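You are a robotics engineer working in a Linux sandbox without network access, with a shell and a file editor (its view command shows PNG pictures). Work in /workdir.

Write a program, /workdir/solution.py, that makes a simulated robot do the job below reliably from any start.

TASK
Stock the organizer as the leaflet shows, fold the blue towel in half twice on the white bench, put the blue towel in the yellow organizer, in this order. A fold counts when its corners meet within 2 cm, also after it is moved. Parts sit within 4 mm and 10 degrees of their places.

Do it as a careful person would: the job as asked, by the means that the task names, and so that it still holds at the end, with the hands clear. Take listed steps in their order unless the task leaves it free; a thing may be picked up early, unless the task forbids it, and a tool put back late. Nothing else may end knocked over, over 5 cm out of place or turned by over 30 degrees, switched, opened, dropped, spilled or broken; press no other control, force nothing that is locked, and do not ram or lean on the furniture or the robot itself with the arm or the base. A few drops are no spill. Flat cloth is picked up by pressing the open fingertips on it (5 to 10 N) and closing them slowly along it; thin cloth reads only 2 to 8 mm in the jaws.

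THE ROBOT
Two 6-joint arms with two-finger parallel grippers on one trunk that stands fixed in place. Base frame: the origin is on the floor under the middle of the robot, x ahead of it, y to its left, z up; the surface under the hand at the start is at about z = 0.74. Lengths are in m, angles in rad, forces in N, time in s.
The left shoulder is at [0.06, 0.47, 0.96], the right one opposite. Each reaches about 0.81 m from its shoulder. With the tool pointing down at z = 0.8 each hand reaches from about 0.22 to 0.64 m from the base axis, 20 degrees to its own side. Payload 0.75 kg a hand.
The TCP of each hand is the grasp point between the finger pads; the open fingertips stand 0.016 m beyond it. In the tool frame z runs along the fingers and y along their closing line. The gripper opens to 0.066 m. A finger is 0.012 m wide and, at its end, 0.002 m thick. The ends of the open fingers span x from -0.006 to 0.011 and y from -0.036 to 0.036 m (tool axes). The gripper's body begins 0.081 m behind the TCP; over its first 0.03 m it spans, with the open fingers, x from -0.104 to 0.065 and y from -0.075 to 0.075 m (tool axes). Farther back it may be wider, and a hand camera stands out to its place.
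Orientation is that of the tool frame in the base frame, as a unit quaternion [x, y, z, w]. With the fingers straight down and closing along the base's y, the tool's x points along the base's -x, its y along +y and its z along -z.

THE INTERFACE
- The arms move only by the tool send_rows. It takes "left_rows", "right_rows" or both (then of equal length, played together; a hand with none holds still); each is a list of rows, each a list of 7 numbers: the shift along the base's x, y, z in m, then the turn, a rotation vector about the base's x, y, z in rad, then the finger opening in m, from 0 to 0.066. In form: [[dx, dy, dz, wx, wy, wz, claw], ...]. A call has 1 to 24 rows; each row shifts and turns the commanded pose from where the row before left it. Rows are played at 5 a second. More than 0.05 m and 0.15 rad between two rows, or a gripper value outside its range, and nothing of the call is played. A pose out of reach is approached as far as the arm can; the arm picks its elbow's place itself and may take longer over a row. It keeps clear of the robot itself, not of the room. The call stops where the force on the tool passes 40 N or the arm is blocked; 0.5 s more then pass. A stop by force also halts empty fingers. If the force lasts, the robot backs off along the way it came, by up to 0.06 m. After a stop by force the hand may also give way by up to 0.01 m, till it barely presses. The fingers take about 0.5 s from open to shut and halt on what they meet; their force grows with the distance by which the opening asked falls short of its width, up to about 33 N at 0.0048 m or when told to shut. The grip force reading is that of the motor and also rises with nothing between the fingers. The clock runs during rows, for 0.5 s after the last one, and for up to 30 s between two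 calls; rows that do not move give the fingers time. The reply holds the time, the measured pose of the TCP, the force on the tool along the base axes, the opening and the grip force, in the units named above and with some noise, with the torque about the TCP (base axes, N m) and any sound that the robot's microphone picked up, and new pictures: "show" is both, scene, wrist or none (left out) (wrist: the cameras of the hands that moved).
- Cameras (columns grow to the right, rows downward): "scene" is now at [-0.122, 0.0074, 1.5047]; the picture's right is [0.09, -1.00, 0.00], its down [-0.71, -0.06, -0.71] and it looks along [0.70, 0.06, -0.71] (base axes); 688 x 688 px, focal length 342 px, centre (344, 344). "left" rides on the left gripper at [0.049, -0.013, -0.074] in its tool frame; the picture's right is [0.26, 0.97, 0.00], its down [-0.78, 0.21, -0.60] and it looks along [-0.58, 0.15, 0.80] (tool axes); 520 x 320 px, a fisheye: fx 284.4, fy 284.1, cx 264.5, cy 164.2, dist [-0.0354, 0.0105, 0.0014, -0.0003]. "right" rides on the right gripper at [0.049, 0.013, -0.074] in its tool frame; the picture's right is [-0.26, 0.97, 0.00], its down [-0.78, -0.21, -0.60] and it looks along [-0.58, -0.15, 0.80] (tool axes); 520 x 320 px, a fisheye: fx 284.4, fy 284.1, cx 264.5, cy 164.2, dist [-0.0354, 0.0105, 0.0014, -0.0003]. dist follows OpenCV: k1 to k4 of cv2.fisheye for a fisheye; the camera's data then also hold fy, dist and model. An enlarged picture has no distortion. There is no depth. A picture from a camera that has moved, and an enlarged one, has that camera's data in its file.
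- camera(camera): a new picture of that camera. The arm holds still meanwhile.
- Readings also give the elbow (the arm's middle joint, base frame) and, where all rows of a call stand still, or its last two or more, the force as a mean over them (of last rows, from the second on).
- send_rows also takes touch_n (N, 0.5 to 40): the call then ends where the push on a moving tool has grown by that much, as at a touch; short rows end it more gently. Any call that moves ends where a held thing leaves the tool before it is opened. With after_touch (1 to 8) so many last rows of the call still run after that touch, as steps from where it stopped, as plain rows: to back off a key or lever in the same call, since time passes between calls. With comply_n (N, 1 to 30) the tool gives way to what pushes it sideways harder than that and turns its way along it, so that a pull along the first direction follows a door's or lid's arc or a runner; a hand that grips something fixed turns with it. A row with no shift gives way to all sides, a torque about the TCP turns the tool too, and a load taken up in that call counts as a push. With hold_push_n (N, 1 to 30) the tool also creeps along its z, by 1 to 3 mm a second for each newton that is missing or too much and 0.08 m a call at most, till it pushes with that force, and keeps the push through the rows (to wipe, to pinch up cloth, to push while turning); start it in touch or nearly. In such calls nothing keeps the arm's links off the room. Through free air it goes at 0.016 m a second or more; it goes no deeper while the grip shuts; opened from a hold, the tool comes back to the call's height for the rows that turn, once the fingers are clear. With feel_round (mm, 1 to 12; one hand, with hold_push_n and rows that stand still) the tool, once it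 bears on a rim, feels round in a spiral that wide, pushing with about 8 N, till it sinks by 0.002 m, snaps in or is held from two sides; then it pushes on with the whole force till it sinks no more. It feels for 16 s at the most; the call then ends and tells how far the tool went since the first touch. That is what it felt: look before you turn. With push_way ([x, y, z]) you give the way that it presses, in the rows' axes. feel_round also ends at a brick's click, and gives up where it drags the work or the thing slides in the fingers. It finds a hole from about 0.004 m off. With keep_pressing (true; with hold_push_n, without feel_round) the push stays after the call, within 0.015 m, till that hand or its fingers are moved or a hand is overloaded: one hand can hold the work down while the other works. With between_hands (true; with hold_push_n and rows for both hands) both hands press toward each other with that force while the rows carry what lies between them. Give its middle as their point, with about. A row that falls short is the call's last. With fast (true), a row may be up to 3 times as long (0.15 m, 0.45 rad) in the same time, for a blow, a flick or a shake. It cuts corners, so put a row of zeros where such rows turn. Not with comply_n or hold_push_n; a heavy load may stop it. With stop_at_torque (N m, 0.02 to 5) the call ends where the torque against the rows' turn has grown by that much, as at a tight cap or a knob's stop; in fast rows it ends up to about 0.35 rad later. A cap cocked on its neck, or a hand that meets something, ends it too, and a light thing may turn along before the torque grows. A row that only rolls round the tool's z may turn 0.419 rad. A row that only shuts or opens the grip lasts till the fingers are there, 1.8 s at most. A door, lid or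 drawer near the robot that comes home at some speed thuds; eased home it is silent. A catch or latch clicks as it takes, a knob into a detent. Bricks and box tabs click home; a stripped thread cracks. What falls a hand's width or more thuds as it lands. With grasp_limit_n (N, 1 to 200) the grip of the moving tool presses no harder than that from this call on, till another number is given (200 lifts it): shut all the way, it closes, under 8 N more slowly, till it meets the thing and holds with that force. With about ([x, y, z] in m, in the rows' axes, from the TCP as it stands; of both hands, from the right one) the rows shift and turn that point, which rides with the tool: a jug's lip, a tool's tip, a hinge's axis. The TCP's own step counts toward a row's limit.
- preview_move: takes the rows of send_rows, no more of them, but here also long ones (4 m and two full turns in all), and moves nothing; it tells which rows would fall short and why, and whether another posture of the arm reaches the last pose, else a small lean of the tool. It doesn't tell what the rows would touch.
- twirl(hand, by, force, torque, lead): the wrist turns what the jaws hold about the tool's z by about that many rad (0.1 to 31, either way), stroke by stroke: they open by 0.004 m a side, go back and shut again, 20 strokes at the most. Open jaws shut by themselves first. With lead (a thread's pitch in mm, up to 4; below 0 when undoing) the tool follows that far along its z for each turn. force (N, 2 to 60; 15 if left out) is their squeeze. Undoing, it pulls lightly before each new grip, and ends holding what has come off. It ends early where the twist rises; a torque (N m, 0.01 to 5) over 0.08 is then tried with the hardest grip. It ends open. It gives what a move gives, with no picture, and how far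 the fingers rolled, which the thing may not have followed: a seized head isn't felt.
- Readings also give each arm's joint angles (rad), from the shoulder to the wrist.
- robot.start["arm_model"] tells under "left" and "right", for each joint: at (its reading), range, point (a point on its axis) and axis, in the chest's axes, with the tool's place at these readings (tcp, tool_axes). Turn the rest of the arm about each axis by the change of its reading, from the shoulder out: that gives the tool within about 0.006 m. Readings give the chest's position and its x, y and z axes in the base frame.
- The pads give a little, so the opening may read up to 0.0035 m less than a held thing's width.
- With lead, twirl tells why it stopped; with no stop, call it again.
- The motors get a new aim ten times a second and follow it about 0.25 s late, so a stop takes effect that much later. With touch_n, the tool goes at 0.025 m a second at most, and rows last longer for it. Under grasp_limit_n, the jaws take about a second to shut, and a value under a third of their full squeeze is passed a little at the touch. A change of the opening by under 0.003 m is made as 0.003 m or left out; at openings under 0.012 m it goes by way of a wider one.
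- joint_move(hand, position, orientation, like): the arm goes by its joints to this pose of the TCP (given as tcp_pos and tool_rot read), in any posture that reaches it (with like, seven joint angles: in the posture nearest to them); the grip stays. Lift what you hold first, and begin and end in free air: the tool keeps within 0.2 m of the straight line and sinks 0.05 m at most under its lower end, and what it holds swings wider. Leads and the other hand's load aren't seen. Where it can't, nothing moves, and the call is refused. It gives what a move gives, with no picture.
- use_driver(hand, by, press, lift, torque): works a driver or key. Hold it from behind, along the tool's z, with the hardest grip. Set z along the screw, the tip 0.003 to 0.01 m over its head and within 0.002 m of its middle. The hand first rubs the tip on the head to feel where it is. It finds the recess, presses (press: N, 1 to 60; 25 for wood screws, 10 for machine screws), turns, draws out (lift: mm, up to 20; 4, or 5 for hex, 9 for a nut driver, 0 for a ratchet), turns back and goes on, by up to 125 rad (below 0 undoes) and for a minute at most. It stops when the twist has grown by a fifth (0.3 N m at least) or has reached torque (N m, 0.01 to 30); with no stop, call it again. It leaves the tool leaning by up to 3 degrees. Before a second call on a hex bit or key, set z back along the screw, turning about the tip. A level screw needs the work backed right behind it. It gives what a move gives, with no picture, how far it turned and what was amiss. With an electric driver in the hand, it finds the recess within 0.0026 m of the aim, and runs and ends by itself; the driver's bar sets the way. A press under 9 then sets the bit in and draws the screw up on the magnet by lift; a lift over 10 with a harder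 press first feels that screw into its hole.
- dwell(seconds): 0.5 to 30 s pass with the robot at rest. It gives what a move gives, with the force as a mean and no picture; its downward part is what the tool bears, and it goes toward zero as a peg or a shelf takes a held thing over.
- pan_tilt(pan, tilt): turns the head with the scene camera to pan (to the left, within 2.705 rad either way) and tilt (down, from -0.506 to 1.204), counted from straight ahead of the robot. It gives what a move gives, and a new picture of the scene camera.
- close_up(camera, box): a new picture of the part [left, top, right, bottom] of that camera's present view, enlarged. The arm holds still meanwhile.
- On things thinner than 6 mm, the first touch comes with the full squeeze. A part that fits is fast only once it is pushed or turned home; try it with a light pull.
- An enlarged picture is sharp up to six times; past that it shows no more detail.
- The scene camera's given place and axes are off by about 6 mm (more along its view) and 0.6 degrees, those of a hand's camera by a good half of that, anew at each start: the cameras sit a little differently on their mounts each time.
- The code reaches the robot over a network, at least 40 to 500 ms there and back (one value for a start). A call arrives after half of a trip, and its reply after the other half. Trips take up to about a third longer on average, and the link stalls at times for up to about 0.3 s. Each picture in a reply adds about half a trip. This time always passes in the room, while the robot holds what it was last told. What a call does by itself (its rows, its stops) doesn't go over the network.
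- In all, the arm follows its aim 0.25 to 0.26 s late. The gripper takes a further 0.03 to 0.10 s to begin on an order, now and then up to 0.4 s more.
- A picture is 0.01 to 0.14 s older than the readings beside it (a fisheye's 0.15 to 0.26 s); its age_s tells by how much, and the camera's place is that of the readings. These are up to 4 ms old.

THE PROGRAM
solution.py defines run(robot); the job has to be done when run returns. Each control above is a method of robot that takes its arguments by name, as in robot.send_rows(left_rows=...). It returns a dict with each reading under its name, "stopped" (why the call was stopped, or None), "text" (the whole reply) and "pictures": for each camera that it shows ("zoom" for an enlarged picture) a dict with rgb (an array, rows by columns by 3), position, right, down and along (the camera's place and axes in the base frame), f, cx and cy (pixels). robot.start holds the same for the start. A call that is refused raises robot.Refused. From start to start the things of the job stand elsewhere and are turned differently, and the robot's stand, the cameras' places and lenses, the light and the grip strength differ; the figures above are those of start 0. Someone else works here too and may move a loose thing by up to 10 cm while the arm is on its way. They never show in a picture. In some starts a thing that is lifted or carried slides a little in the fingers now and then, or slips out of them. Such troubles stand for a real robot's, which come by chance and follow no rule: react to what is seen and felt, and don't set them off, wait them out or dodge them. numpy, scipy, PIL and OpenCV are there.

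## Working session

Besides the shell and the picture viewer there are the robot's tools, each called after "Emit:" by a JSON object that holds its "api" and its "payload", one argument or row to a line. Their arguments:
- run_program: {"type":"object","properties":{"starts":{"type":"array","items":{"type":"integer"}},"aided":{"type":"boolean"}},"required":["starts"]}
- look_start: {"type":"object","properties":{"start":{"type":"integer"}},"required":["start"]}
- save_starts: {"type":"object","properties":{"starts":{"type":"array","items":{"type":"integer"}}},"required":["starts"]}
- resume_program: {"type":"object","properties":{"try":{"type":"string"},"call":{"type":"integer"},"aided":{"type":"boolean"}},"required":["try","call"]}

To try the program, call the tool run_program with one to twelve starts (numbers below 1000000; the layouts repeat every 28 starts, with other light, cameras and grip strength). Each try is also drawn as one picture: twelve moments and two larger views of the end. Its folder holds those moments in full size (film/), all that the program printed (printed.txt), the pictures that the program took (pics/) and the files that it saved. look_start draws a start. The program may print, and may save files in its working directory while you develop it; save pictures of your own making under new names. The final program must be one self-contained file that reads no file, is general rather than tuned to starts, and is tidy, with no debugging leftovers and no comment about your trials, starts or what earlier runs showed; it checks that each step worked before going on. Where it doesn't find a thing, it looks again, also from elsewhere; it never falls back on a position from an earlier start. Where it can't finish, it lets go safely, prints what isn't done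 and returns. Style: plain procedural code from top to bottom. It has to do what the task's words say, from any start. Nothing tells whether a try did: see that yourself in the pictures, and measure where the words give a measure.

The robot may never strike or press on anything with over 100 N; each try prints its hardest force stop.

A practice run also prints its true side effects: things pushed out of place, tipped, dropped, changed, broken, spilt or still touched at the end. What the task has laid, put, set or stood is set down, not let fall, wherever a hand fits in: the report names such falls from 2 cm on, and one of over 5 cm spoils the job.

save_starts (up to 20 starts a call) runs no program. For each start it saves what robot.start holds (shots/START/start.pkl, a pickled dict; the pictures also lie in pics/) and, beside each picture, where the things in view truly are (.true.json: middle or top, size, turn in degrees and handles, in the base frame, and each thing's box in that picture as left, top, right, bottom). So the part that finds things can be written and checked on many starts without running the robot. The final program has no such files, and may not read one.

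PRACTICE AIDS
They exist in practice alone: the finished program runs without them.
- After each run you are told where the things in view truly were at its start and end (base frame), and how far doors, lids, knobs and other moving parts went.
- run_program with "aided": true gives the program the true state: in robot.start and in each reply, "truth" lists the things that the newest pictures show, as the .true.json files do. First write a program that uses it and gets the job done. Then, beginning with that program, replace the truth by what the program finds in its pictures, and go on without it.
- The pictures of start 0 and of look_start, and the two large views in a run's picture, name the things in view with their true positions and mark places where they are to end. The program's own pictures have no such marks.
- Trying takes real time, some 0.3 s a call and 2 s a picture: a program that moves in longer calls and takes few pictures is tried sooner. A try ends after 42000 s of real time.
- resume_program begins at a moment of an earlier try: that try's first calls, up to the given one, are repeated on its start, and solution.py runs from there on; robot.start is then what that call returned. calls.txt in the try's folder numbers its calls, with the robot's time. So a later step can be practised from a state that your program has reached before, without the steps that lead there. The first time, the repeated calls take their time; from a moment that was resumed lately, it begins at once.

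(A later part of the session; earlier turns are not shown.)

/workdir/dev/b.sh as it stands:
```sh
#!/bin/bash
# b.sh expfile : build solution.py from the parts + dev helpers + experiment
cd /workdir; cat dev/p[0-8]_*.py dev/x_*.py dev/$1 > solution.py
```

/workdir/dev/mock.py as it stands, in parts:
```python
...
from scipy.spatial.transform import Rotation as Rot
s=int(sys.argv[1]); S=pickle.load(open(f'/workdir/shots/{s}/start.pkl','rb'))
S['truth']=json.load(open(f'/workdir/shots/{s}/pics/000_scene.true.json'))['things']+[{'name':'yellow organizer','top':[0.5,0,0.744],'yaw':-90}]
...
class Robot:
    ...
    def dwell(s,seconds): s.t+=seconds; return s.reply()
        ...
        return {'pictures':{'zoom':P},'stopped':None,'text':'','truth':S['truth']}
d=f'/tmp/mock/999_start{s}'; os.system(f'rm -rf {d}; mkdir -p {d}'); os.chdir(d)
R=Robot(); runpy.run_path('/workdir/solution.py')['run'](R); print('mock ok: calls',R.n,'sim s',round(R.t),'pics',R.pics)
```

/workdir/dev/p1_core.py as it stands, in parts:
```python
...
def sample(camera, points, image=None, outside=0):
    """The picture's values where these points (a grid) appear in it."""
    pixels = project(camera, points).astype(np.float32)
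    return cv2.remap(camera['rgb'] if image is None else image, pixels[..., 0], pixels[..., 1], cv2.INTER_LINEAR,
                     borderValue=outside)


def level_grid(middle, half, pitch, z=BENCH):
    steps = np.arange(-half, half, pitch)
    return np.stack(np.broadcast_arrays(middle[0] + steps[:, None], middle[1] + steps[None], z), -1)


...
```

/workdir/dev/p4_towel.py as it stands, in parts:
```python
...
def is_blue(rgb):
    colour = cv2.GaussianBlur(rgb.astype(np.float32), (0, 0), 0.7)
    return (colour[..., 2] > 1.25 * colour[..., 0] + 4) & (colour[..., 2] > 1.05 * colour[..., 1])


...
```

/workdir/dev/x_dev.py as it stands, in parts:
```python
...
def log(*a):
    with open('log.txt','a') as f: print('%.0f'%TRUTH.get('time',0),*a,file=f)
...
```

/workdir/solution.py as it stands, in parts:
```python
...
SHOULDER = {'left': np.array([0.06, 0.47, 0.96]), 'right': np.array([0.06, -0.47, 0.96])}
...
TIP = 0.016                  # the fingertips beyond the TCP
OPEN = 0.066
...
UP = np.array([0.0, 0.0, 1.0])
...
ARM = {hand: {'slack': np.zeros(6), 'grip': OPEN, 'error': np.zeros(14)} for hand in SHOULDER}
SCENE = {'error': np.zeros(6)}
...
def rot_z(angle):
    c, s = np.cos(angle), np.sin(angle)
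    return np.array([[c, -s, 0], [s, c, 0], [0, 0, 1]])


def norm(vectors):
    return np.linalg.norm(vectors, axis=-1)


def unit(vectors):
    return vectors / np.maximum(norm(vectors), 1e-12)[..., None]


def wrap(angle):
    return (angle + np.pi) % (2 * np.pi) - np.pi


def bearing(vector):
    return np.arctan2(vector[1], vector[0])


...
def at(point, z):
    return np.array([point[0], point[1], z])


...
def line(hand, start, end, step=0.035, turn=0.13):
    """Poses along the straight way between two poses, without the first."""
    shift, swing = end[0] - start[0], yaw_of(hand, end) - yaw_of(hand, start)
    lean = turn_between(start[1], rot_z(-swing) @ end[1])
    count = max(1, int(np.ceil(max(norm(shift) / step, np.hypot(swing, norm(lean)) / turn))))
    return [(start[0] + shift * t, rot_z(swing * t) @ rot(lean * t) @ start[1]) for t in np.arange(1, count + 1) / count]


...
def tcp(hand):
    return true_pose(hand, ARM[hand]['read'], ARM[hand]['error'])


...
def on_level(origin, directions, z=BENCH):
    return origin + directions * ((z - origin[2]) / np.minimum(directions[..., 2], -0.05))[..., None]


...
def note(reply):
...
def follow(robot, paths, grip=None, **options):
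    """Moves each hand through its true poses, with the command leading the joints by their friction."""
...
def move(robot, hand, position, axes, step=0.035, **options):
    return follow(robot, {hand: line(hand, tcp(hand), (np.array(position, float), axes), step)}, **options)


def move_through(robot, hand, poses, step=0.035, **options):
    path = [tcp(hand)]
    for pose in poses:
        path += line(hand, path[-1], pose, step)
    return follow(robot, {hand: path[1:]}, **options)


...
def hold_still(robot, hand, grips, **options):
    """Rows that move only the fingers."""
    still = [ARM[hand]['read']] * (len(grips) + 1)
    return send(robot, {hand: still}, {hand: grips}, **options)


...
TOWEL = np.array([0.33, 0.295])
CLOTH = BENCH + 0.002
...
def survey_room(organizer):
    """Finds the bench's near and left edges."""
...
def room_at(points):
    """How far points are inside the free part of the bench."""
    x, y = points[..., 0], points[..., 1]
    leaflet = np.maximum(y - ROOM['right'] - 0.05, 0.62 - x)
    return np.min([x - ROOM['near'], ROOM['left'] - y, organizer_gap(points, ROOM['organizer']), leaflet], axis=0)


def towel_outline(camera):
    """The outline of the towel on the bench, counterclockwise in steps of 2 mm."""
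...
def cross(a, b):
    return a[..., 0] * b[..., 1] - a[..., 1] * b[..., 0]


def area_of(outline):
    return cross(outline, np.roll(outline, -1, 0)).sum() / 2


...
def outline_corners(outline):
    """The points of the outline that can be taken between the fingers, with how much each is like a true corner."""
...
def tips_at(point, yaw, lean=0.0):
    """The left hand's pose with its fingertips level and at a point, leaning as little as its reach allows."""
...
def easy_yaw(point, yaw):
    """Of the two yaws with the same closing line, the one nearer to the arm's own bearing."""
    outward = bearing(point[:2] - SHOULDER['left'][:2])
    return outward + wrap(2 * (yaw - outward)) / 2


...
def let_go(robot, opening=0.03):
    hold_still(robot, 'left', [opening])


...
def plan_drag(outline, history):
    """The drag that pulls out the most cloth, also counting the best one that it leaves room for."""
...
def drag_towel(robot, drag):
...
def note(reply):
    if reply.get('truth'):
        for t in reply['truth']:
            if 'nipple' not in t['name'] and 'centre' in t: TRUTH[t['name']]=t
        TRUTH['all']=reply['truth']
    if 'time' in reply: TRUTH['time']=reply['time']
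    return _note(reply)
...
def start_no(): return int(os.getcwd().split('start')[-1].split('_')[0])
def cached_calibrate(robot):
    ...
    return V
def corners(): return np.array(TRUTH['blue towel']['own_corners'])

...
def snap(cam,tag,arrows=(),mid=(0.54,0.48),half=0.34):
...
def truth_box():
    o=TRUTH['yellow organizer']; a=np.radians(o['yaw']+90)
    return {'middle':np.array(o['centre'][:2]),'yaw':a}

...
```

View /workdir/view/a.png

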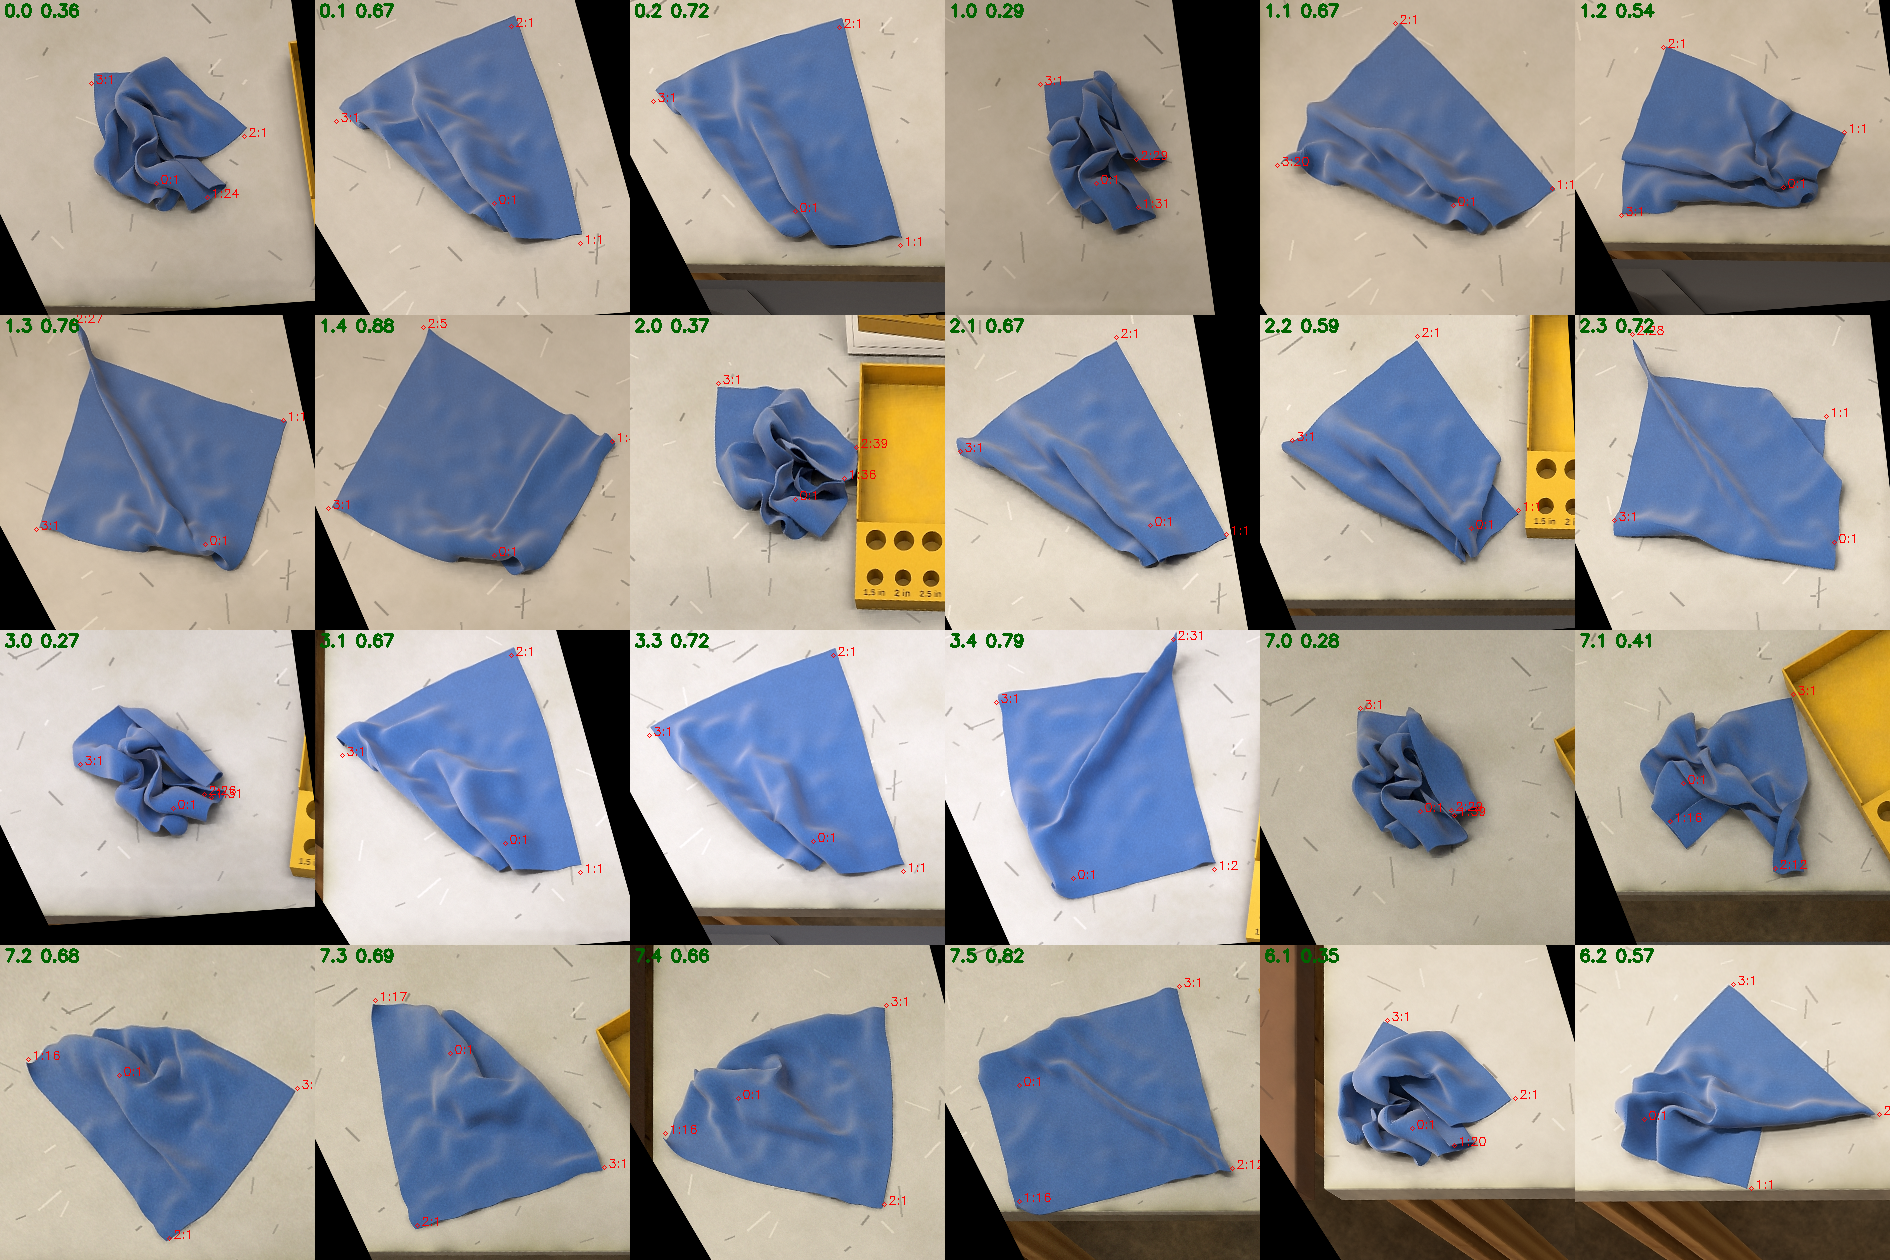

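```bash
cd /workdir; python3 - <<'E'
import cv2,numpy as np,glob,pickle
cam,t=pickle.load(open('runs/017_start6/top00.pkl','rb')); print(cam['f'],cam['rgb'].shape)
a=cam['rgb'][...,::-1]
g=cv2.GaussianBlur(a.astype(np.float32).mean(2),(0,0),0.6); hp=np.clip(128+12*(g-cv2.GaussianBlur(g,(0,0),5)),0,255).astype(np.uint8)
w=cv2.imread('runs/015_start6/pics/110_left.png'); g=cv2.GaussianBlur(w.astype(np.float32).mean(2),(0,0),0.6); hw=np.clip(128+12*(g-cv2.GaussianBlur(g,(0,0),5)),0,255).astype(np.uint8)
W=np.vstack([w,cv2.cvtColor(hw,cv2.COLOR_GRAY2BGR)]); H=max(a.shape[0],640)
pad=lambda x:np.pad(x,((0,H-x.shape[0]),(0,0),(0,0)))
cv2.imwrite('view/a.png',np.hstack([pad(a),pad(cv2.cvtColor(hp,cv2.COLOR_GRAY2BGR)),pad(W)]))
E
```

```text
962.5 (688, 688, 3)
```

View /workdir/view/a.png

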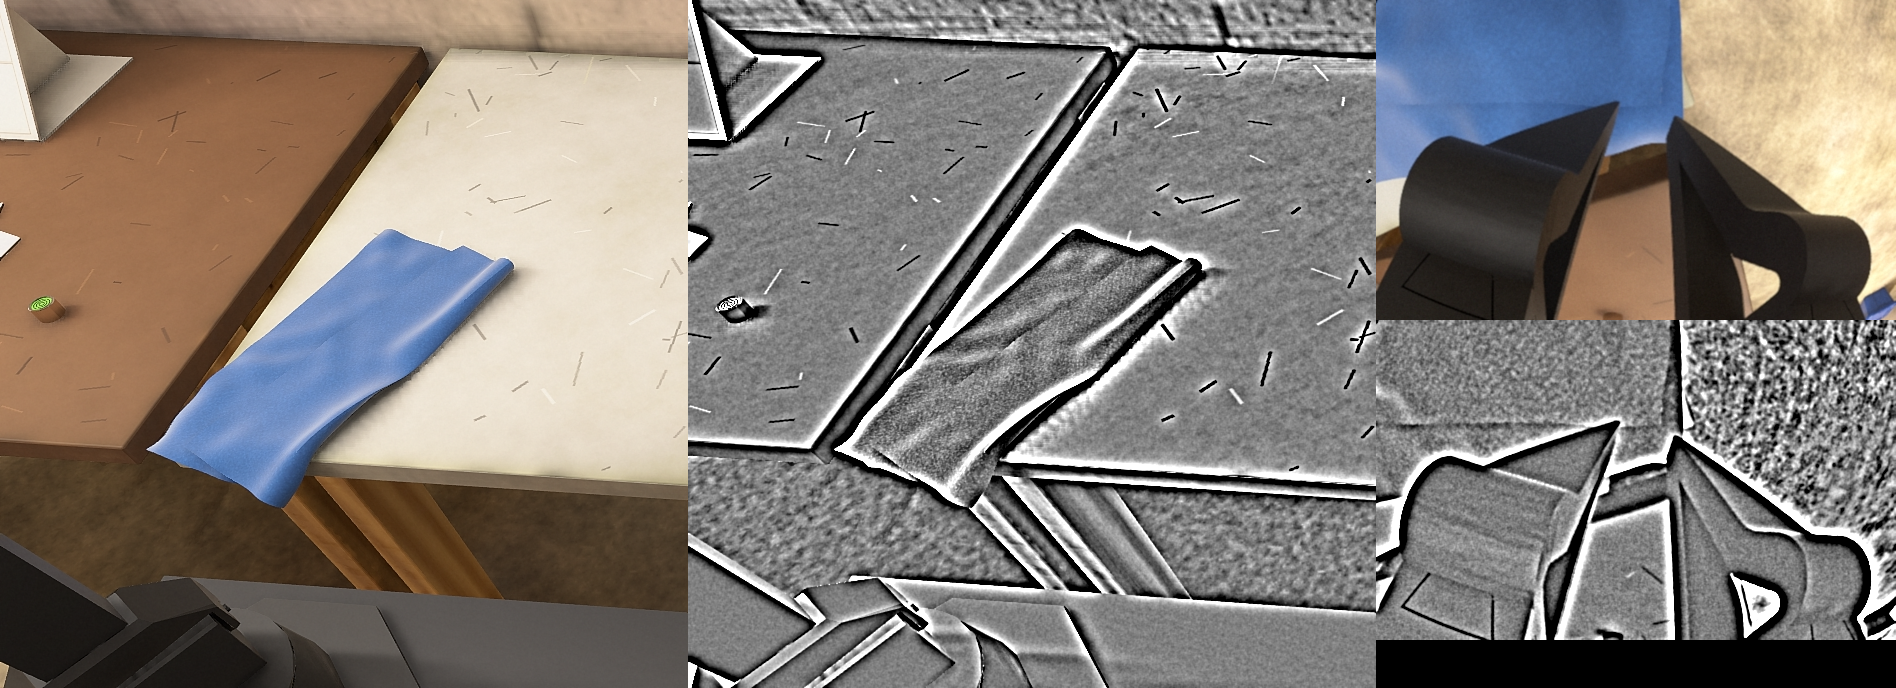

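```bash
cd /workdir; cat > dev/tx1.py <<'E'
import pickle,sys
exec(open('/workdir/dev/p1_core.py').read()); exec(open('/workdir/dev/p4_towel.py').read())
def top(fn,pitch=0.0007,half=0.22):
    cam,t=pickle.load(open(fn,'rb')); G=level_grid(t['centre'],half,pitch,0.742); im=sample(cam,G).astype(np.float32)
    m=cv2.erode(is_blue(im).astype(np.uint8),np.ones((7,7))); g=np.log(im.sum(2)+1)
    hp=cv2.GaussianBlur(g,(0,0),0.6)-cv2.GaussianBlur(g,(0,0),3.0); print(fn,cam['f'],hp[m>0].std(),np.median(np.abs(hp[m>0])))
    return np.clip(hp,-0.03,0.03)*m,m
a,ma=top('runs/013_start6/top08.pkl'); b,mb=top('runs/014_start6/top01.pkl'); c,mc=top('runs/013_start2/top08.pkl')
v=lambda x:np.clip(128+x*4000,0,255).astype(np.uint8)
F=np.abs(np.fft.fftshift(np.fft.fft2(a[150:470,150:470]*np.outer(np.hanning(320),np.hanning(320))))); F=cv2.resize(np.clip(F/F.mean()*25,0,255).astype(np.uint8),a.shape[::-1])
cv2.imwrite('view/a.png',np.hstack([v(a),v(c),F]))
E
python3 dev/tx1.py
```

```text
runs/013_start6/top08.pkl 1410.2 0.012268716 0.007583618
runs/014_start6/top01.pkl 1421.2 0.045798644 0.009002686
runs/013_start2/top08.pkl 1400.9 0.023771701 0.009175777
```

View /workdir/view/a.png

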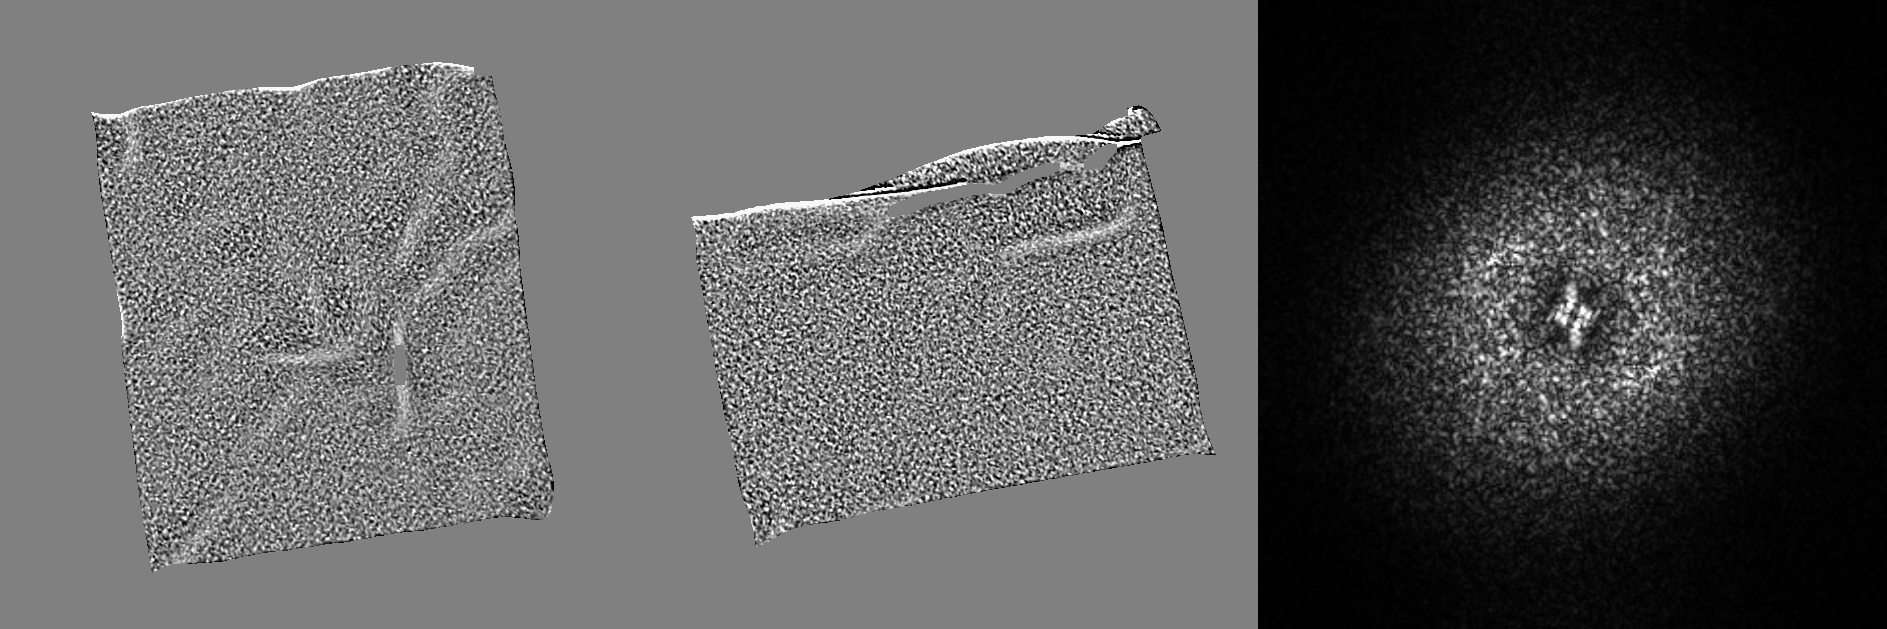

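```bash
cd /workdir; cat > dev/tx2.py <<'E'
import pickle,sys,time
exec(open('/workdir/dev/p1_core.py').read()); exec(open('/workdir/dev/p4_towel.py').read())
P=0.001
def grain(cam,G):
    im=sample(cam,G).astype(np.float32); m=cv2.erode(is_blue(im).astype(np.uint8),np.ones((5,5))); g=np.log(im.sum(2)+1)
    hp=cv2.GaussianBlur(g,(0,0),0.4)-cv2.GaussianBlur(g,(0,0),1.6)
    return (hp/np.sqrt(cv2.GaussianBlur(hp*hp,(0,0),3)+1e-6)*m).astype(np.float32),m
def top(fn,half=0.23):
    cam,t=pickle.load(open(fn,'rb')); G=level_grid(t['centre'],half,P,0.742); return (*grain(cam,G),G)
a,ma,Ga=top('runs/013_start6/top08.pkl')
for fn in ('runs/013_start6/top07.pkl','runs/016_start6/top00.pkl','runs/014_start6/top01.pkl','runs/013_start2/top08.pkl'):
    b,mb,Gb=top(fn); R=18; ok=cv2.erode(mb,np.ones((2*R+8,2*R+8))); pts=[(i,j) for i in range(0,len(b),62) for j in range(0,len(b),62) if ok[i,j]][:7]
    print(fn)
    for i,j in pts:
        res=[]
        for mir in (1,-1):
            for ang in np.radians(np.arange(0,360,4)):
                c,s=np.cos(ang),np.sin(ang); M=np.array([[c,-s*mir,0],[s,c*mir,0]]); M[:,2]=[j,i]-M[:,:2]@[R,R]
                p=cv2.warpAffine(b,M,(2*R+1,2*R+1),flags=cv2.WARP_INVERSE_MAP|cv2.INTER_LINEAR)
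                r=cv2.matchTemplate(a,p,cv2.TM_CCORR)/(p*p).sum(); _,mx,_,loc=cv2.minMaxLoc(r); res.append((round(mx,2),mir,round(np.degrees(ang)),loc[1]+R,loc[0]+R))
        res.sort(reverse=True); print('  ',(i,j),res[0],res[3],res[8][0])
E
time python3 dev/tx2.py
```

```text
runs/013_start6/top07.pkl
   (124, 124) (0.61, 1, 4, 131, 121) (0.25, 1, 204, 326, 133) 0.23
   (124, 186) (0.75, 1, 4, 128, 181) (0.25, 1, 336, 255, 263) 0.24
   (124, 248) (0.73, 1, 4, 123, 242) (0.27, -1, 252, 160, 191) 0.25
   (124, 310) (0.82, 1, 4, 117, 302) (0.25, -1, 116, 363, 270) 0.24
   (186, 124) (0.84, 1, 4, 192, 125) (0.26, 1, 272, 214, 208) 0.24
   (186, 186) (0.78, 1, 4, 190, 186) (0.25, 1, 188, 195, 128) 0.24
   (186, 248) (0.53, 1, 8, 186, 249) (0.24, 1, 352, 299, 251) 0.24
runs/016_start6/top00.pkl
   (124, 310) (0.27, 1, 320, 198, 121) (0.26, -1, 36, 272, 126) 0.25
   (186, 310) (0.25, 1, 32, 149, 310) (0.24, 1, 212, 116, 202) 0.23
   (248, 248) (0.46, 1, 36, 235, 294) (0.25, 1, 320, 346, 208) 0.23
   (310, 186) (0.24, 1, 136, 165, 236) (0.24, -1, 100, 306, 259) 0.23
   (310, 248) (0.65, 1, 36, 285, 330) (0.26, -1, 104, 287, 328) 0.24
   (372, 248) (0.56, 1, 32, 337, 364) (0.25, 1, 8, 253, 227) 0.24
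runs/014_start6/top01.pkl
   (124, 248) (0.26, -1, 264, 161, 177) (0.24, 1, 288, 324, 156) 0.23
   (248, 310) (0.8, 1, 4, 237, 356) (0.26, -1, 348, 237, 277) 0.25
   (310, 310) (0.8, 1, 4, 299, 362) (0.27, -1, 260, 169, 253) 0.24
runs/013_start2/top08.pkl
   (186, 124) (0.29, 1, 272, 127, 273) (0.26, 1, 268, 127, 272) 0.25
   (186, 186) (0.32, 1, 268, 191, 265) (0.24, 1, 228, 177, 284) 0.23
   (186, 248) (0.26, 1, 280, 209, 146) (0.25, 1, 92, 97, 262) 0.23
   (186, 310) (0.32, 1, 268, 311, 261) (0.24, 1, 92, 285, 300) 0.23
   (248, 124) (0.59, 1, 268, 125, 206) (0.28, 1, 88, 348, 203) 0.24
   (248, 186) (0.27, 1, 268, 97, 301) (0.25, 1, 12, 301, 176) 0.24
   (248, 248) (0.26, 1, 272, 118, 174) (0.25, 1, 88, 159, 238) 0.24
real	0m9.575s
user	0m9.494s
sys	0m0.168s
```

```bash
cd /workdir; cat > dev/tx3.py <<'E'
exec(open('/workdir/dev/tx2.py').read().split("for fn in")[0])
def match(b,i,j,R=15,step=5):
    res=[]
    for mir in (1,-1):
        for ang in np.radians(np.arange(0,360,step)):
            c,s=np.cos(ang),np.sin(ang); M=np.array([[c,-s*mir,0],[s,c*mir,0]]); M[:,2]=[j,i]-M[:,:2]@[R,R]
            p=cv2.warpAffine(b,M,(2*R+1,2*R+1),flags=cv2.WARP_INVERSE_MAP|cv2.INTER_LINEAR)
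            r=cv2.matchTemplate(a,p,cv2.TM_CCORR)/(p*p).sum(); _,mx,_,loc=cv2.minMaxLoc(r); res.append((round(mx,2),mir,round(np.degrees(ang)),loc[1]+R,loc[0]+R))
    return max(res)
ims=[]
for fn in ('runs/015_start6/top01.pkl','runs/017_start6/top00.pkl','runs/013_start2/top08.pkl'):
    b,mb,Gb=top(fn); cam,t=pickle.load(open(fn,'rb')); im=cv2.resize(sample(cam,Gb)[...,::-1],None,fx=1.4,fy=1.4)
    ok=cv2.erode(mb,np.ones((26,26))); pts=[(i,j) for i in range(0,len(b),34) for j in range(0,len(b),34) if ok[i,j]]
    for i,j in pts:
        r=match(b,i,j); col=(0,0,0) if r[0]<0.36 else (0,255,0) if r[1]>0 else (0,0,255)
        cv2.putText(im,'%.2f'%r[0],(int(j*1.4)-16,int(i*1.4)),0,0.4,col,1)
        if r[0]>=0.36: cv2.putText(im,'%d,%d'%r[3:],(int(j*1.4)-22,int(i*1.4)+12),0,0.33,col,1)
    ims.append(im)
cv2.imwrite('view/a.png',np.hstack(ims))
E
time python3 dev/tx3.py
```

```text
real	0m35.995s
user	0m36.069s
sys	0m0.128s
```

View /workdir/view/a.png

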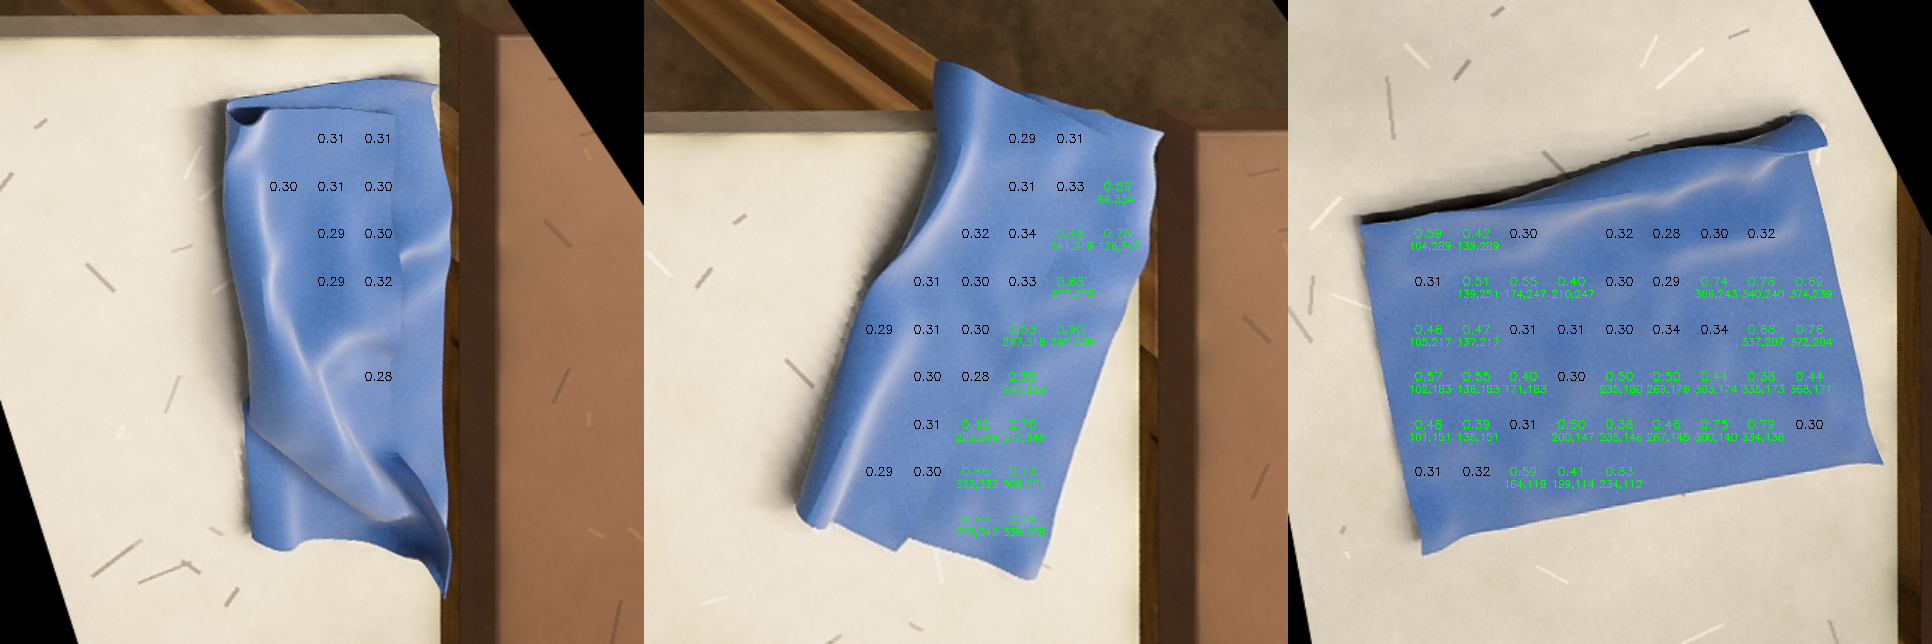

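```bash
cd /workdir
cat > dev/x_fold.py <<'E'

def tips():
    p, a = tcp('left'); return p + a @ [0.0025, 0, TIP]
def variant():
    q = json.load(open('/workdir/dev/queue.json')); v = q.pop(0)
    if '/tmp/mock' not in os.getcwd(): json.dump(q, open('/workdir/dev/queue.json', 'w'))
    log('VARIANT', v); return v
def resumed(robot):
    note(robot.start); A, S, V = pickle.load(open('/workdir/cache/cal%d.pkl' % start_no(), 'rb')); SCENE.update(S)
    for h in ARM: ARM[h]['error'] = A[h]['error']; ARM[h]['fingers'] = A[h]['fingers']
    TRUTH.update({k: v for k, v in pickle.load(open('/workdir/cache/truth%d.pkl' % start_no(), 'rb')).items() if k not in TRUTH})
    note(robot.dwell(seconds=0.5)); survey_room(truth_box())
def nearest_corner(outline, p):
    return min(outline_corners(outline), key=lambda c: norm(c['point'] - p[:2]))
OFFS = []
def tc(): return corners() + (at(np.median(OFFS, 0), 0) if OFFS else 0)
def learn_offset(outline):
    for p in corners():
        c = nearest_corner(outline, p)
        if p[2] < 0.7425 and abs(c['angle'] - 1.57) < 0.25 and norm(c['point'] - p[:2]) < 0.018: OFFS.append(c['point'] - 0.002 * c['inward'] - p[:2])
def mm(v): return (np.asarray(v) * 1e3).round().astype(int).ravel().tolist()
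def best_way(point, bis, spread=0.8):
    def cost(w):
        p = tips_at(at(point, CLOTH), easy_yaw(point, bearing(w) + np.pi / 2))
        return 9 if p is None else np.arccos(-p[1][2, 2]) + 0.3 * np.arccos(min(1, w @ bis))
    return min([rot_z(a * spread)[:2, :2] @ bis for a in (0, 0.4, -0.4, 0.7, -0.7, 1, -1)], key=cost)
def nip(robot, inner, way, opening=0.04, force=7, yaw=None, z=CLOTH):
    """inner finger on inner; way = from the outer to the inner finger. Returns yaw."""
    yaw = easy_yaw(inner, bearing(way) + np.pi / 2) if yaw is None else yaw
    pose = tips_at(at(inner - opening / 2 * way, z), yaw)
    if pose is None: log('  unreachable'); return None
    position, axes = pose
    move_through(robot, 'left', [(at(position, 0.83), axes), (position + 0.04 * UP, axes)], 0.048, grip=opening, show='wrist')
    move(robot, 'left', position + 0.010 * UP, axes, 0.02)
    err = at(tcp('left')[0] - position, 0)
    follow(robot, {'left': line('left', tcp('left'), (position - 0.004 * UP - 0.5 * err, axes), 0.007)})
    hold_still(robot, 'left', [opening] * 2 + [0.66 * opening, 0.33 * opening, 0], hold_push_n=force)
    p, a = tcp('left'); ARM['left']['slack'][1] = 1
    move(robot, 'left', at(p, position[2] + 0.012), axes, 0.008, grip=0, show='wrist')
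    k = np.argmin(norm(tc() - tips())); log('   nip w', ARM['left']['width'], 'corner', k, mm(tc()[k] - tips()), 'err', mm(err), 'tilt %.2f' % np.arccos(-axes[2, 2]))
    if ARM['left']['width'] > 0.0008: return yaw
    let_go(robot); move(robot, 'left', at(p, 0.81), axes)
def lead_cloth(robot, points, yaw0, yaw1, step=0.025, **o):
    pts = np.vstack([tips(), points]); s = np.r_[0, np.cumsum(norm(np.diff(pts, axis=0)))]
    path = [tips_at(np.array([np.interp(t * s[-1], s, pts[:, k]) for k in range(3)]), yaw0 + t * (yaw1 - yaw0)) for t in np.linspace(0, 1, int(max(s[-1] / step, abs(yaw1 - yaw0) / 0.13)) + 2)[1:]]
    if any(p is None for p in path): log('   path out of reach', sum(p is None for p in path), len(path))
    path = [p for p in path if p is not None]
    if path: follow(robot, {'left': path}, **o)
def release(robot, opening=0.02, **o):
    hold_still(robot, 'left', [opening]); p, a = tcp('left'); move(robot, 'left', p + 0.04 * UP, a, 0.02, **o)
def fit_rect(outline, anchors=()):
    best = (-9e9,)
    for ang in np.radians(np.arange(0, 180, 1.5)):
        R = rot_z(ang)[:2, :2]; L = outline[::3] @ R; lo, hi = L.min(0), L.max(0)
        for x0 in (lo[0] + 0.002, hi[0] - 0.002 - TOWEL[0]):
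            for y0 in (lo[1] + 0.002, hi[1] - 0.002 - TOWEL[1]):
                mid = np.array([x0, y0]) + TOWEL / 2; d = (np.abs(L - mid) - TOWEL / 2).max(1)
                box = (mid + TOWEL / 2 * [[-1, -1], [1, -1], [1, 1], [-1, 1]]) @ R.T
                sc = np.exp(-(d / 0.008) ** 2).sum() - (d > 0.012).sum() - sum(400 * min(norm(box - a).min(), 0.08) for a in anchors)
                if sc > best[0]: best = (sc, box)
    return best[1]
E
cat > dev/e5.py <<'E'

def untuck(robot, outline, goal, mode):
    k = np.argmin(norm(outline - goal)); p = outline[k]; w = norm(p - goal)
    t = unit(outline[(k + 12) % len(outline)] - outline[k - 12]); way = np.array([-t[1], t[0]])
    h = np.clip(w + 0.04, 0.08, 0.16); a, b = [(0.5, 0.5), (0.8, 1.0), (0.3, 0.9)][mode]
    log('  untuck', mm(p), 'w', mm(w), 'mode', mode); way2 = best_way(p, way, 0.5)
    yaw = nip(robot, p + 0.032 * way, way2, OPEN)
    if yaw is None: return
    g = tips()[:2]
    lead_cloth(robot, [at(g + a * h * way, CLOTH + h)], yaw, yaw, show='both'); log('   up', mm(tc()))
    lead_cloth(robot, [at(g + b * h * way, CLOTH + 0.015)], yaw, yaw); release(robot, 0.04)
def pull(robot, p, bis, goal, out, extra):
    way = best_way(p, bis); yaw = nip(robot, p + 0.019 * bis, way)
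    if yaw is None: return
    g = tips()[:2]; e = goal + extra * out; d = norm(goal - g); h = 0.012 + 0.5 * d * (d > 0.03)
    y1 = yaw + wrap(2 * (bearing(best_way(e, -out)) - bearing(way))) / 2
    lead_cloth(robot, [at(0.6 * g + 0.4 * goal, CLOTH + h), at(goal, CLOTH + 0.012 + 0.15 * d), at(e, CLOTH + 0.006)], yaw, y1); release(robot)
def flatten(robot, s):
    history = []
    for it in range(11):
        cam, outline = look_at_towel(robot); learn_offset(outline); A = area_of(outline) / TOWEL.prod(); T = tc()
        seen = on_level(cam['pos'], unit(T - cam['pos']), CLOTH)[:, :2]
        near = [nearest_corner(outline, p) for p in seen]; free = [norm(c['point'] - p) < 0.014 and c['angle'] < 2.1 for c, p in zip(near, seen)]
        if A < 0.58 or sum(free) < 2:
            d = plan_drag(outline, history); snap(cam, 'drag', [] if d is None else [(d['grasp'], d['end'])])
            if d is None: return False
            ok = drag_towel(robot, d); M = rot_z(d['turn'] if ok else 0)[:2, :2]
            history = [(M @ w, 0.55 * k) for w, k in history] + [(M @ unit(-d['body']), 1.0)]; continue
        box = fit_rect(outline, T[free, :2]); mid = box.mean(0)
        box = min([np.roll(box[::w], r, 0) for r in range(4) for w in (1, -1)], key=lambda b: (norm(b - T[:, :2]) * (0.3 + np.array(free))).sum())
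        gap = norm(box - T[:, :2]); log('area %.2f' % A, 'free', np.array(free) * 1, 'gap', mm(gap), 'room', mm(room_at(box)))
        if all(free) and gap.max() < 0.014 and A > 0.955: snap(cam, 'flat'); return True
        hidden = [k for k in range(4) if not free[k] and T[k, 2] < 0.7425 and cv2.pointPolygonTest(outline.astype(np.float32), tuple(map(float, T[k, :2])), True) > 0.006]
        loose = [k for k in range(4) if k not in hidden and gap[k] > 0.035]
        if hidden and not loose:
            k = max(hidden, key=lambda k: gap[k]); snap(cam, 'untuck', [(box[k], mid)]); untuck(robot, outline, box[k], s % 3)
        else:
            k = max([k for k in range(4) if k not in hidden], key=lambda k: gap[k] + 0.05 * norm(T[k, :2] - mid) * 0)
            out = unit(box[k] - mid); extra = 0.04
            while extra > 0 and (room_at(box[k] + extra * out) < 0.02 or norm(box[k] + extra * out - SHOULDER['left'][:2]) > 0.68): extra -= 0.01
            snap(cam, 'pull', [(T[k, :2], box[k] + extra * out)])
            pull(robot, T[k, :2], near[k]['inward'] if free[k] else unit(T[:, :2].mean(0) - T[k, :2]), box[k], out, extra)
    cam, outline = look_at_towel(robot); snap(cam, 'end'); return False
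def hem_dirs(j, other):
    T = tc()[:, :2]; ex = unit(T[other] - T[j]); ey = np.array([-ex[1], ex[0]])
    return ex, ey * np.sign(ey @ (np.array(TRUTH['blue towel']['centre'][:2]) - T[j]))
def lay(robot, k, j, other, bis, first, slope, peel, opening=0.04):
    T = tc(); way = best_way(T[k, :2], bis)
    for t in range(2):
        yaw = nip(robot, tc()[k, :2] + (0.018 + 0.003 * t) * bis, way, opening)
        if yaw is not None: break
    else: return
    ex, u = hem_dirs(j, other); g = tips()[:2]; L = norm(tc()[j, :2] - g)
    y1 = yaw + wrap(bearing(best_way(tc()[j, :2], unit(ex + u))) - bearing(-way if first else way)); out = bearing(tc()[j, :2] - SHOULDER['left'][:2])
    if abs(y1 - out) > 2.6: y1 -= np.sign(y1 - out) * np.pi
    h = 0.46 * L if first else peel
    if first: lead_cloth(robot, [at(g + 0.5 * (tc()[j, :2] - g), CLOTH + h)], yaw, (yaw + y1) / 2, show='both'); yaw = (yaw + y1) / 2
    else: lead_cloth(robot, [at(g + 0.5 * h * u, CLOTH + h)], yaw, yaw, show='both')
    log('    top', mm(tc()))
    for z in ([0.9 * h, 0.6 * h, 0.3 * h, 0.007] if first else [h, 0.5 * h, 0.007]):
        ex, u = hem_dirs(j, other)
        lead_cloth(robot, [at(tc()[j, :2] + slope * (z - 0.007) * u + 0.002 * (ex + u), CLOTH + z)], yaw, y1, show='both' if z > 0.05 else 'wrist'); yaw = y1
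        log('    z', mm(z), mm(tc()))
    release(robot, show='wrist')
def fold(robot, s):
    T = tc()[:, :2]; opts = []
    for a in range(4):
        for w in (1, -1):
            A, B, C, D = [(a + w * i) % 4 for i in range(4)]; u = unit(T[D] - T[A]); S = SHOULDER['left'][:2]
            later = np.array([T[D] + 0.06 * u, T[C] - 0.03 * u, (T[A] + T[D]) / 2 + 0.04 * unit(T[A] - T[B])])
            cost = sum(3 * max(norm(p - S) - 0.58, 0) for p in (T[A], later[0], later[1])) + 3 * np.maximum(0.02 - room_at(later), 0).sum() + 0.5 * norm(T[D] - T[A])
            opts.append((cost, A, B, C, D))
    cost, A, B, C, D = min(opts); log('FOLD', cost, A, B, C, D); slope = [0.3, 0.6][s % 2]
    lay(robot, A, D, C, unit(unit(T[B] - T[A]) + unit(T[D] - T[A])), True, slope, 0)
    for it in range(5):
        cam, outline = look_at_towel(robot); T = tc(); gaps = norm(T[[A, B]] - T[[D, C]]); log('GAPS', mm(gaps)); snap(cam, 'g%d,%d' % tuple(mm(gaps)))
        if gaps.max() < 0.013 or it == 4: break
        k, j, o, m = (A, D, C, B) if gaps[0] > gaps[1] else (B, C, D, A)
        ex = unit(T[m, :2] - T[k, :2]); u = hem_dirs(j, o)[1]; ey = np.array([-ex[1], ex[0]]); ey *= np.sign(ey @ u)
        lay(robot, k, j, o, unit(ex + ey), False, slope, np.clip(0.04 + gaps.max() * 0.8, 0.05, 0.12), 0.032)
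    if gaps.max() > 0.022: return
    T = tc()[:, :2]; S = SHOULDER['left'][:2]
    if norm(T[D] - S) > norm(T[C] - S): A, B, C, D = B, A, D, C
    ex, u = hem_dirs(D, C); bis = unit(ex + u); p = (T[A] + T[D]) / 2; way = best_way(p, bis)
    yaw = nip(robot, p + 0.026 * bis, way, 0.056)
    if yaw is None: return
    g = tips()[:2]; L = norm(T[C] - g); y1 = yaw + wrap(bearing(best_way(T[C], unit(u - ex))) - bearing(-way)); out = bearing(T[C] - S)
    if abs(y1 - out) > 2.6: y1 -= np.sign(y1 - out) * np.pi
    lead_cloth(robot, [at((g + T[C]) / 2, CLOTH + 0.46 * L)], yaw, (yaw + y1) / 2, show='both'); yaw = (yaw + y1) / 2; log('    top', mm(tc()))
    for z in (0.12, 0.08, 0.04, 0.012):
        e = tc()[[B, C], :2].mean(0); back = unit(np.array(TRUTH['blue towel']['centre'][:2]) - e); back = unit(rot_z(0.42 * np.sign(cross(u, -ex)))[:2, :2] @ back)
        lead_cloth(robot, [at(e + slope * (z - 0.012) * back + 0.006 * unit(u - ex), CLOTH + z)], yaw, y1, show='wrist'); yaw = y1; log('    z', mm(z), mm(tc()))
    release(robot, show='wrist'); cam, outline = look_at_towel(robot); T = tc(); gap = norm(T[:, None] - T[None]).max(); log('ALL', mm(gap)); snap(cam, 'all%d' % mm(gap)[0])
def run(robot):
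    cached_calibrate(robot); s = start_no(); survey_room(truth_box())
    if flatten(robot, s) or '/tmp/mock' in os.getcwd(): fold(robot, s)
E
dev/b.sh e5.py; python3 dev/mock.py 6; python3 - <<'E'
# dry-run the decision part on stored states
import pickle,glob,os,sys
os.makedirs('/tmp/mock/x_start6',exist_ok=True); os.chdir('/tmp/mock/x_start6')
exec(open('/workdir/solution.py').read())
exec(open('/workdir/dev/mock.py').read().split("d=f'/tmp")[0].replace('int(sys.argv[1])','6'))
R=Robot(); cached_calibrate(R); survey_room(truth_box())
files=iter(sorted(glob.glob('/workdir/runs/013_start[0-7]/top0[2-8].pkl'))[::3])
def look_at_towel(robot):
    cam,t=pickle.load(open(next(files),'rb')); S['truth']=[t]; TRUTH['blue towel']=t; return cam,towel_outline(cam)
print(flatten(R,1)); fold(R,1); os.system('grep -v "nip\| z " log.txt | cut -c1-110 | head -40')
E
```

```text
mock ok: calls 176 sim s 326 pics 85
False<stdin>:10: SyntaxWarning: invalid escape sequence '\|'
Traceback (most recent call last):
  File "<stdin>", line 10, in <module>
  File "<string>", line 878, in fold
  File "<stdin>", line 9, in look_at_towel
StopIteration
```

```bash
cd /workdir; grep -v -e nip -e ' z ' -e TOP /tmp/mock/x_start6/log.txt | cut -c1-120 | head -24
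```

```text
4 area 0.70 free [0 1 1 1] gap [183, 2, 3, 26] room [-130, -46, 118, 135]
4   untuck [321, 459] w [134] mode 1
14    up [349, 416, 741, 299, 261, 741, 619, 351, 741, 510, 623, 741]
19 area 0.79 free [0 1 1 1] gap [109, 3, 4, 47] room [-113, 108, 187, 21]
31 area 0.79 free [0 1 1 0] gap [110, 5, 8, 49] room [22, 113, 106, 22]
42 area 0.85 free [0 1 0 1] gap [114, 22, 15, 10] room [53, -35, 210, 178]
42   untuck [465, 318] w [67] mode 1
54    up [505, 347, 741, 671, 174, 743, 834, 448, 745, 574, 590, 741]
97 area 0.66 free [0 1 1 0] gap [214, 1, 13, 73] room [-32, 44, 233, 17]
110 area 0.83 free [0 1 1 0] gap [115, 5, 2, 26] room [21, 93, 238, 51]
110   untuck [420, 501] w [66] mode 1
120    up [460, 473, 741, 523, 292, 741, 806, 472, 744, 635, 695, 741]
124 area 0.87 free [0 1 1 1] gap [98, 5, 2, 35] room [-23, 63, 98, 157]
138 area 0.89 free [0 1 0 1] gap [107, 26, 12, 5] room [19, 19, 158, 82]
138   untuck [424, 659] w [66] mode 1
148    up [444, 615, 741, 388, 379, 741, 707, 391, 744, 691, 684, 741]
152 FOLD 0.4699030982943987 0 3 2 1
162     top [402, 724, 753, 412, 430, 741, 748, 466, 744, 708, 743, 751]
170 GAPS [118, 286]
180     top [587, 426, 741, 649, 525, 757, 335, 474, 741, 420, 201, 741]
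188 GAPS [188, 278]
198    path out of reach 2 4
199     top [576, 500, 741, 389, 507, 756, 455, 189, 741, 715, 286, 761]
```

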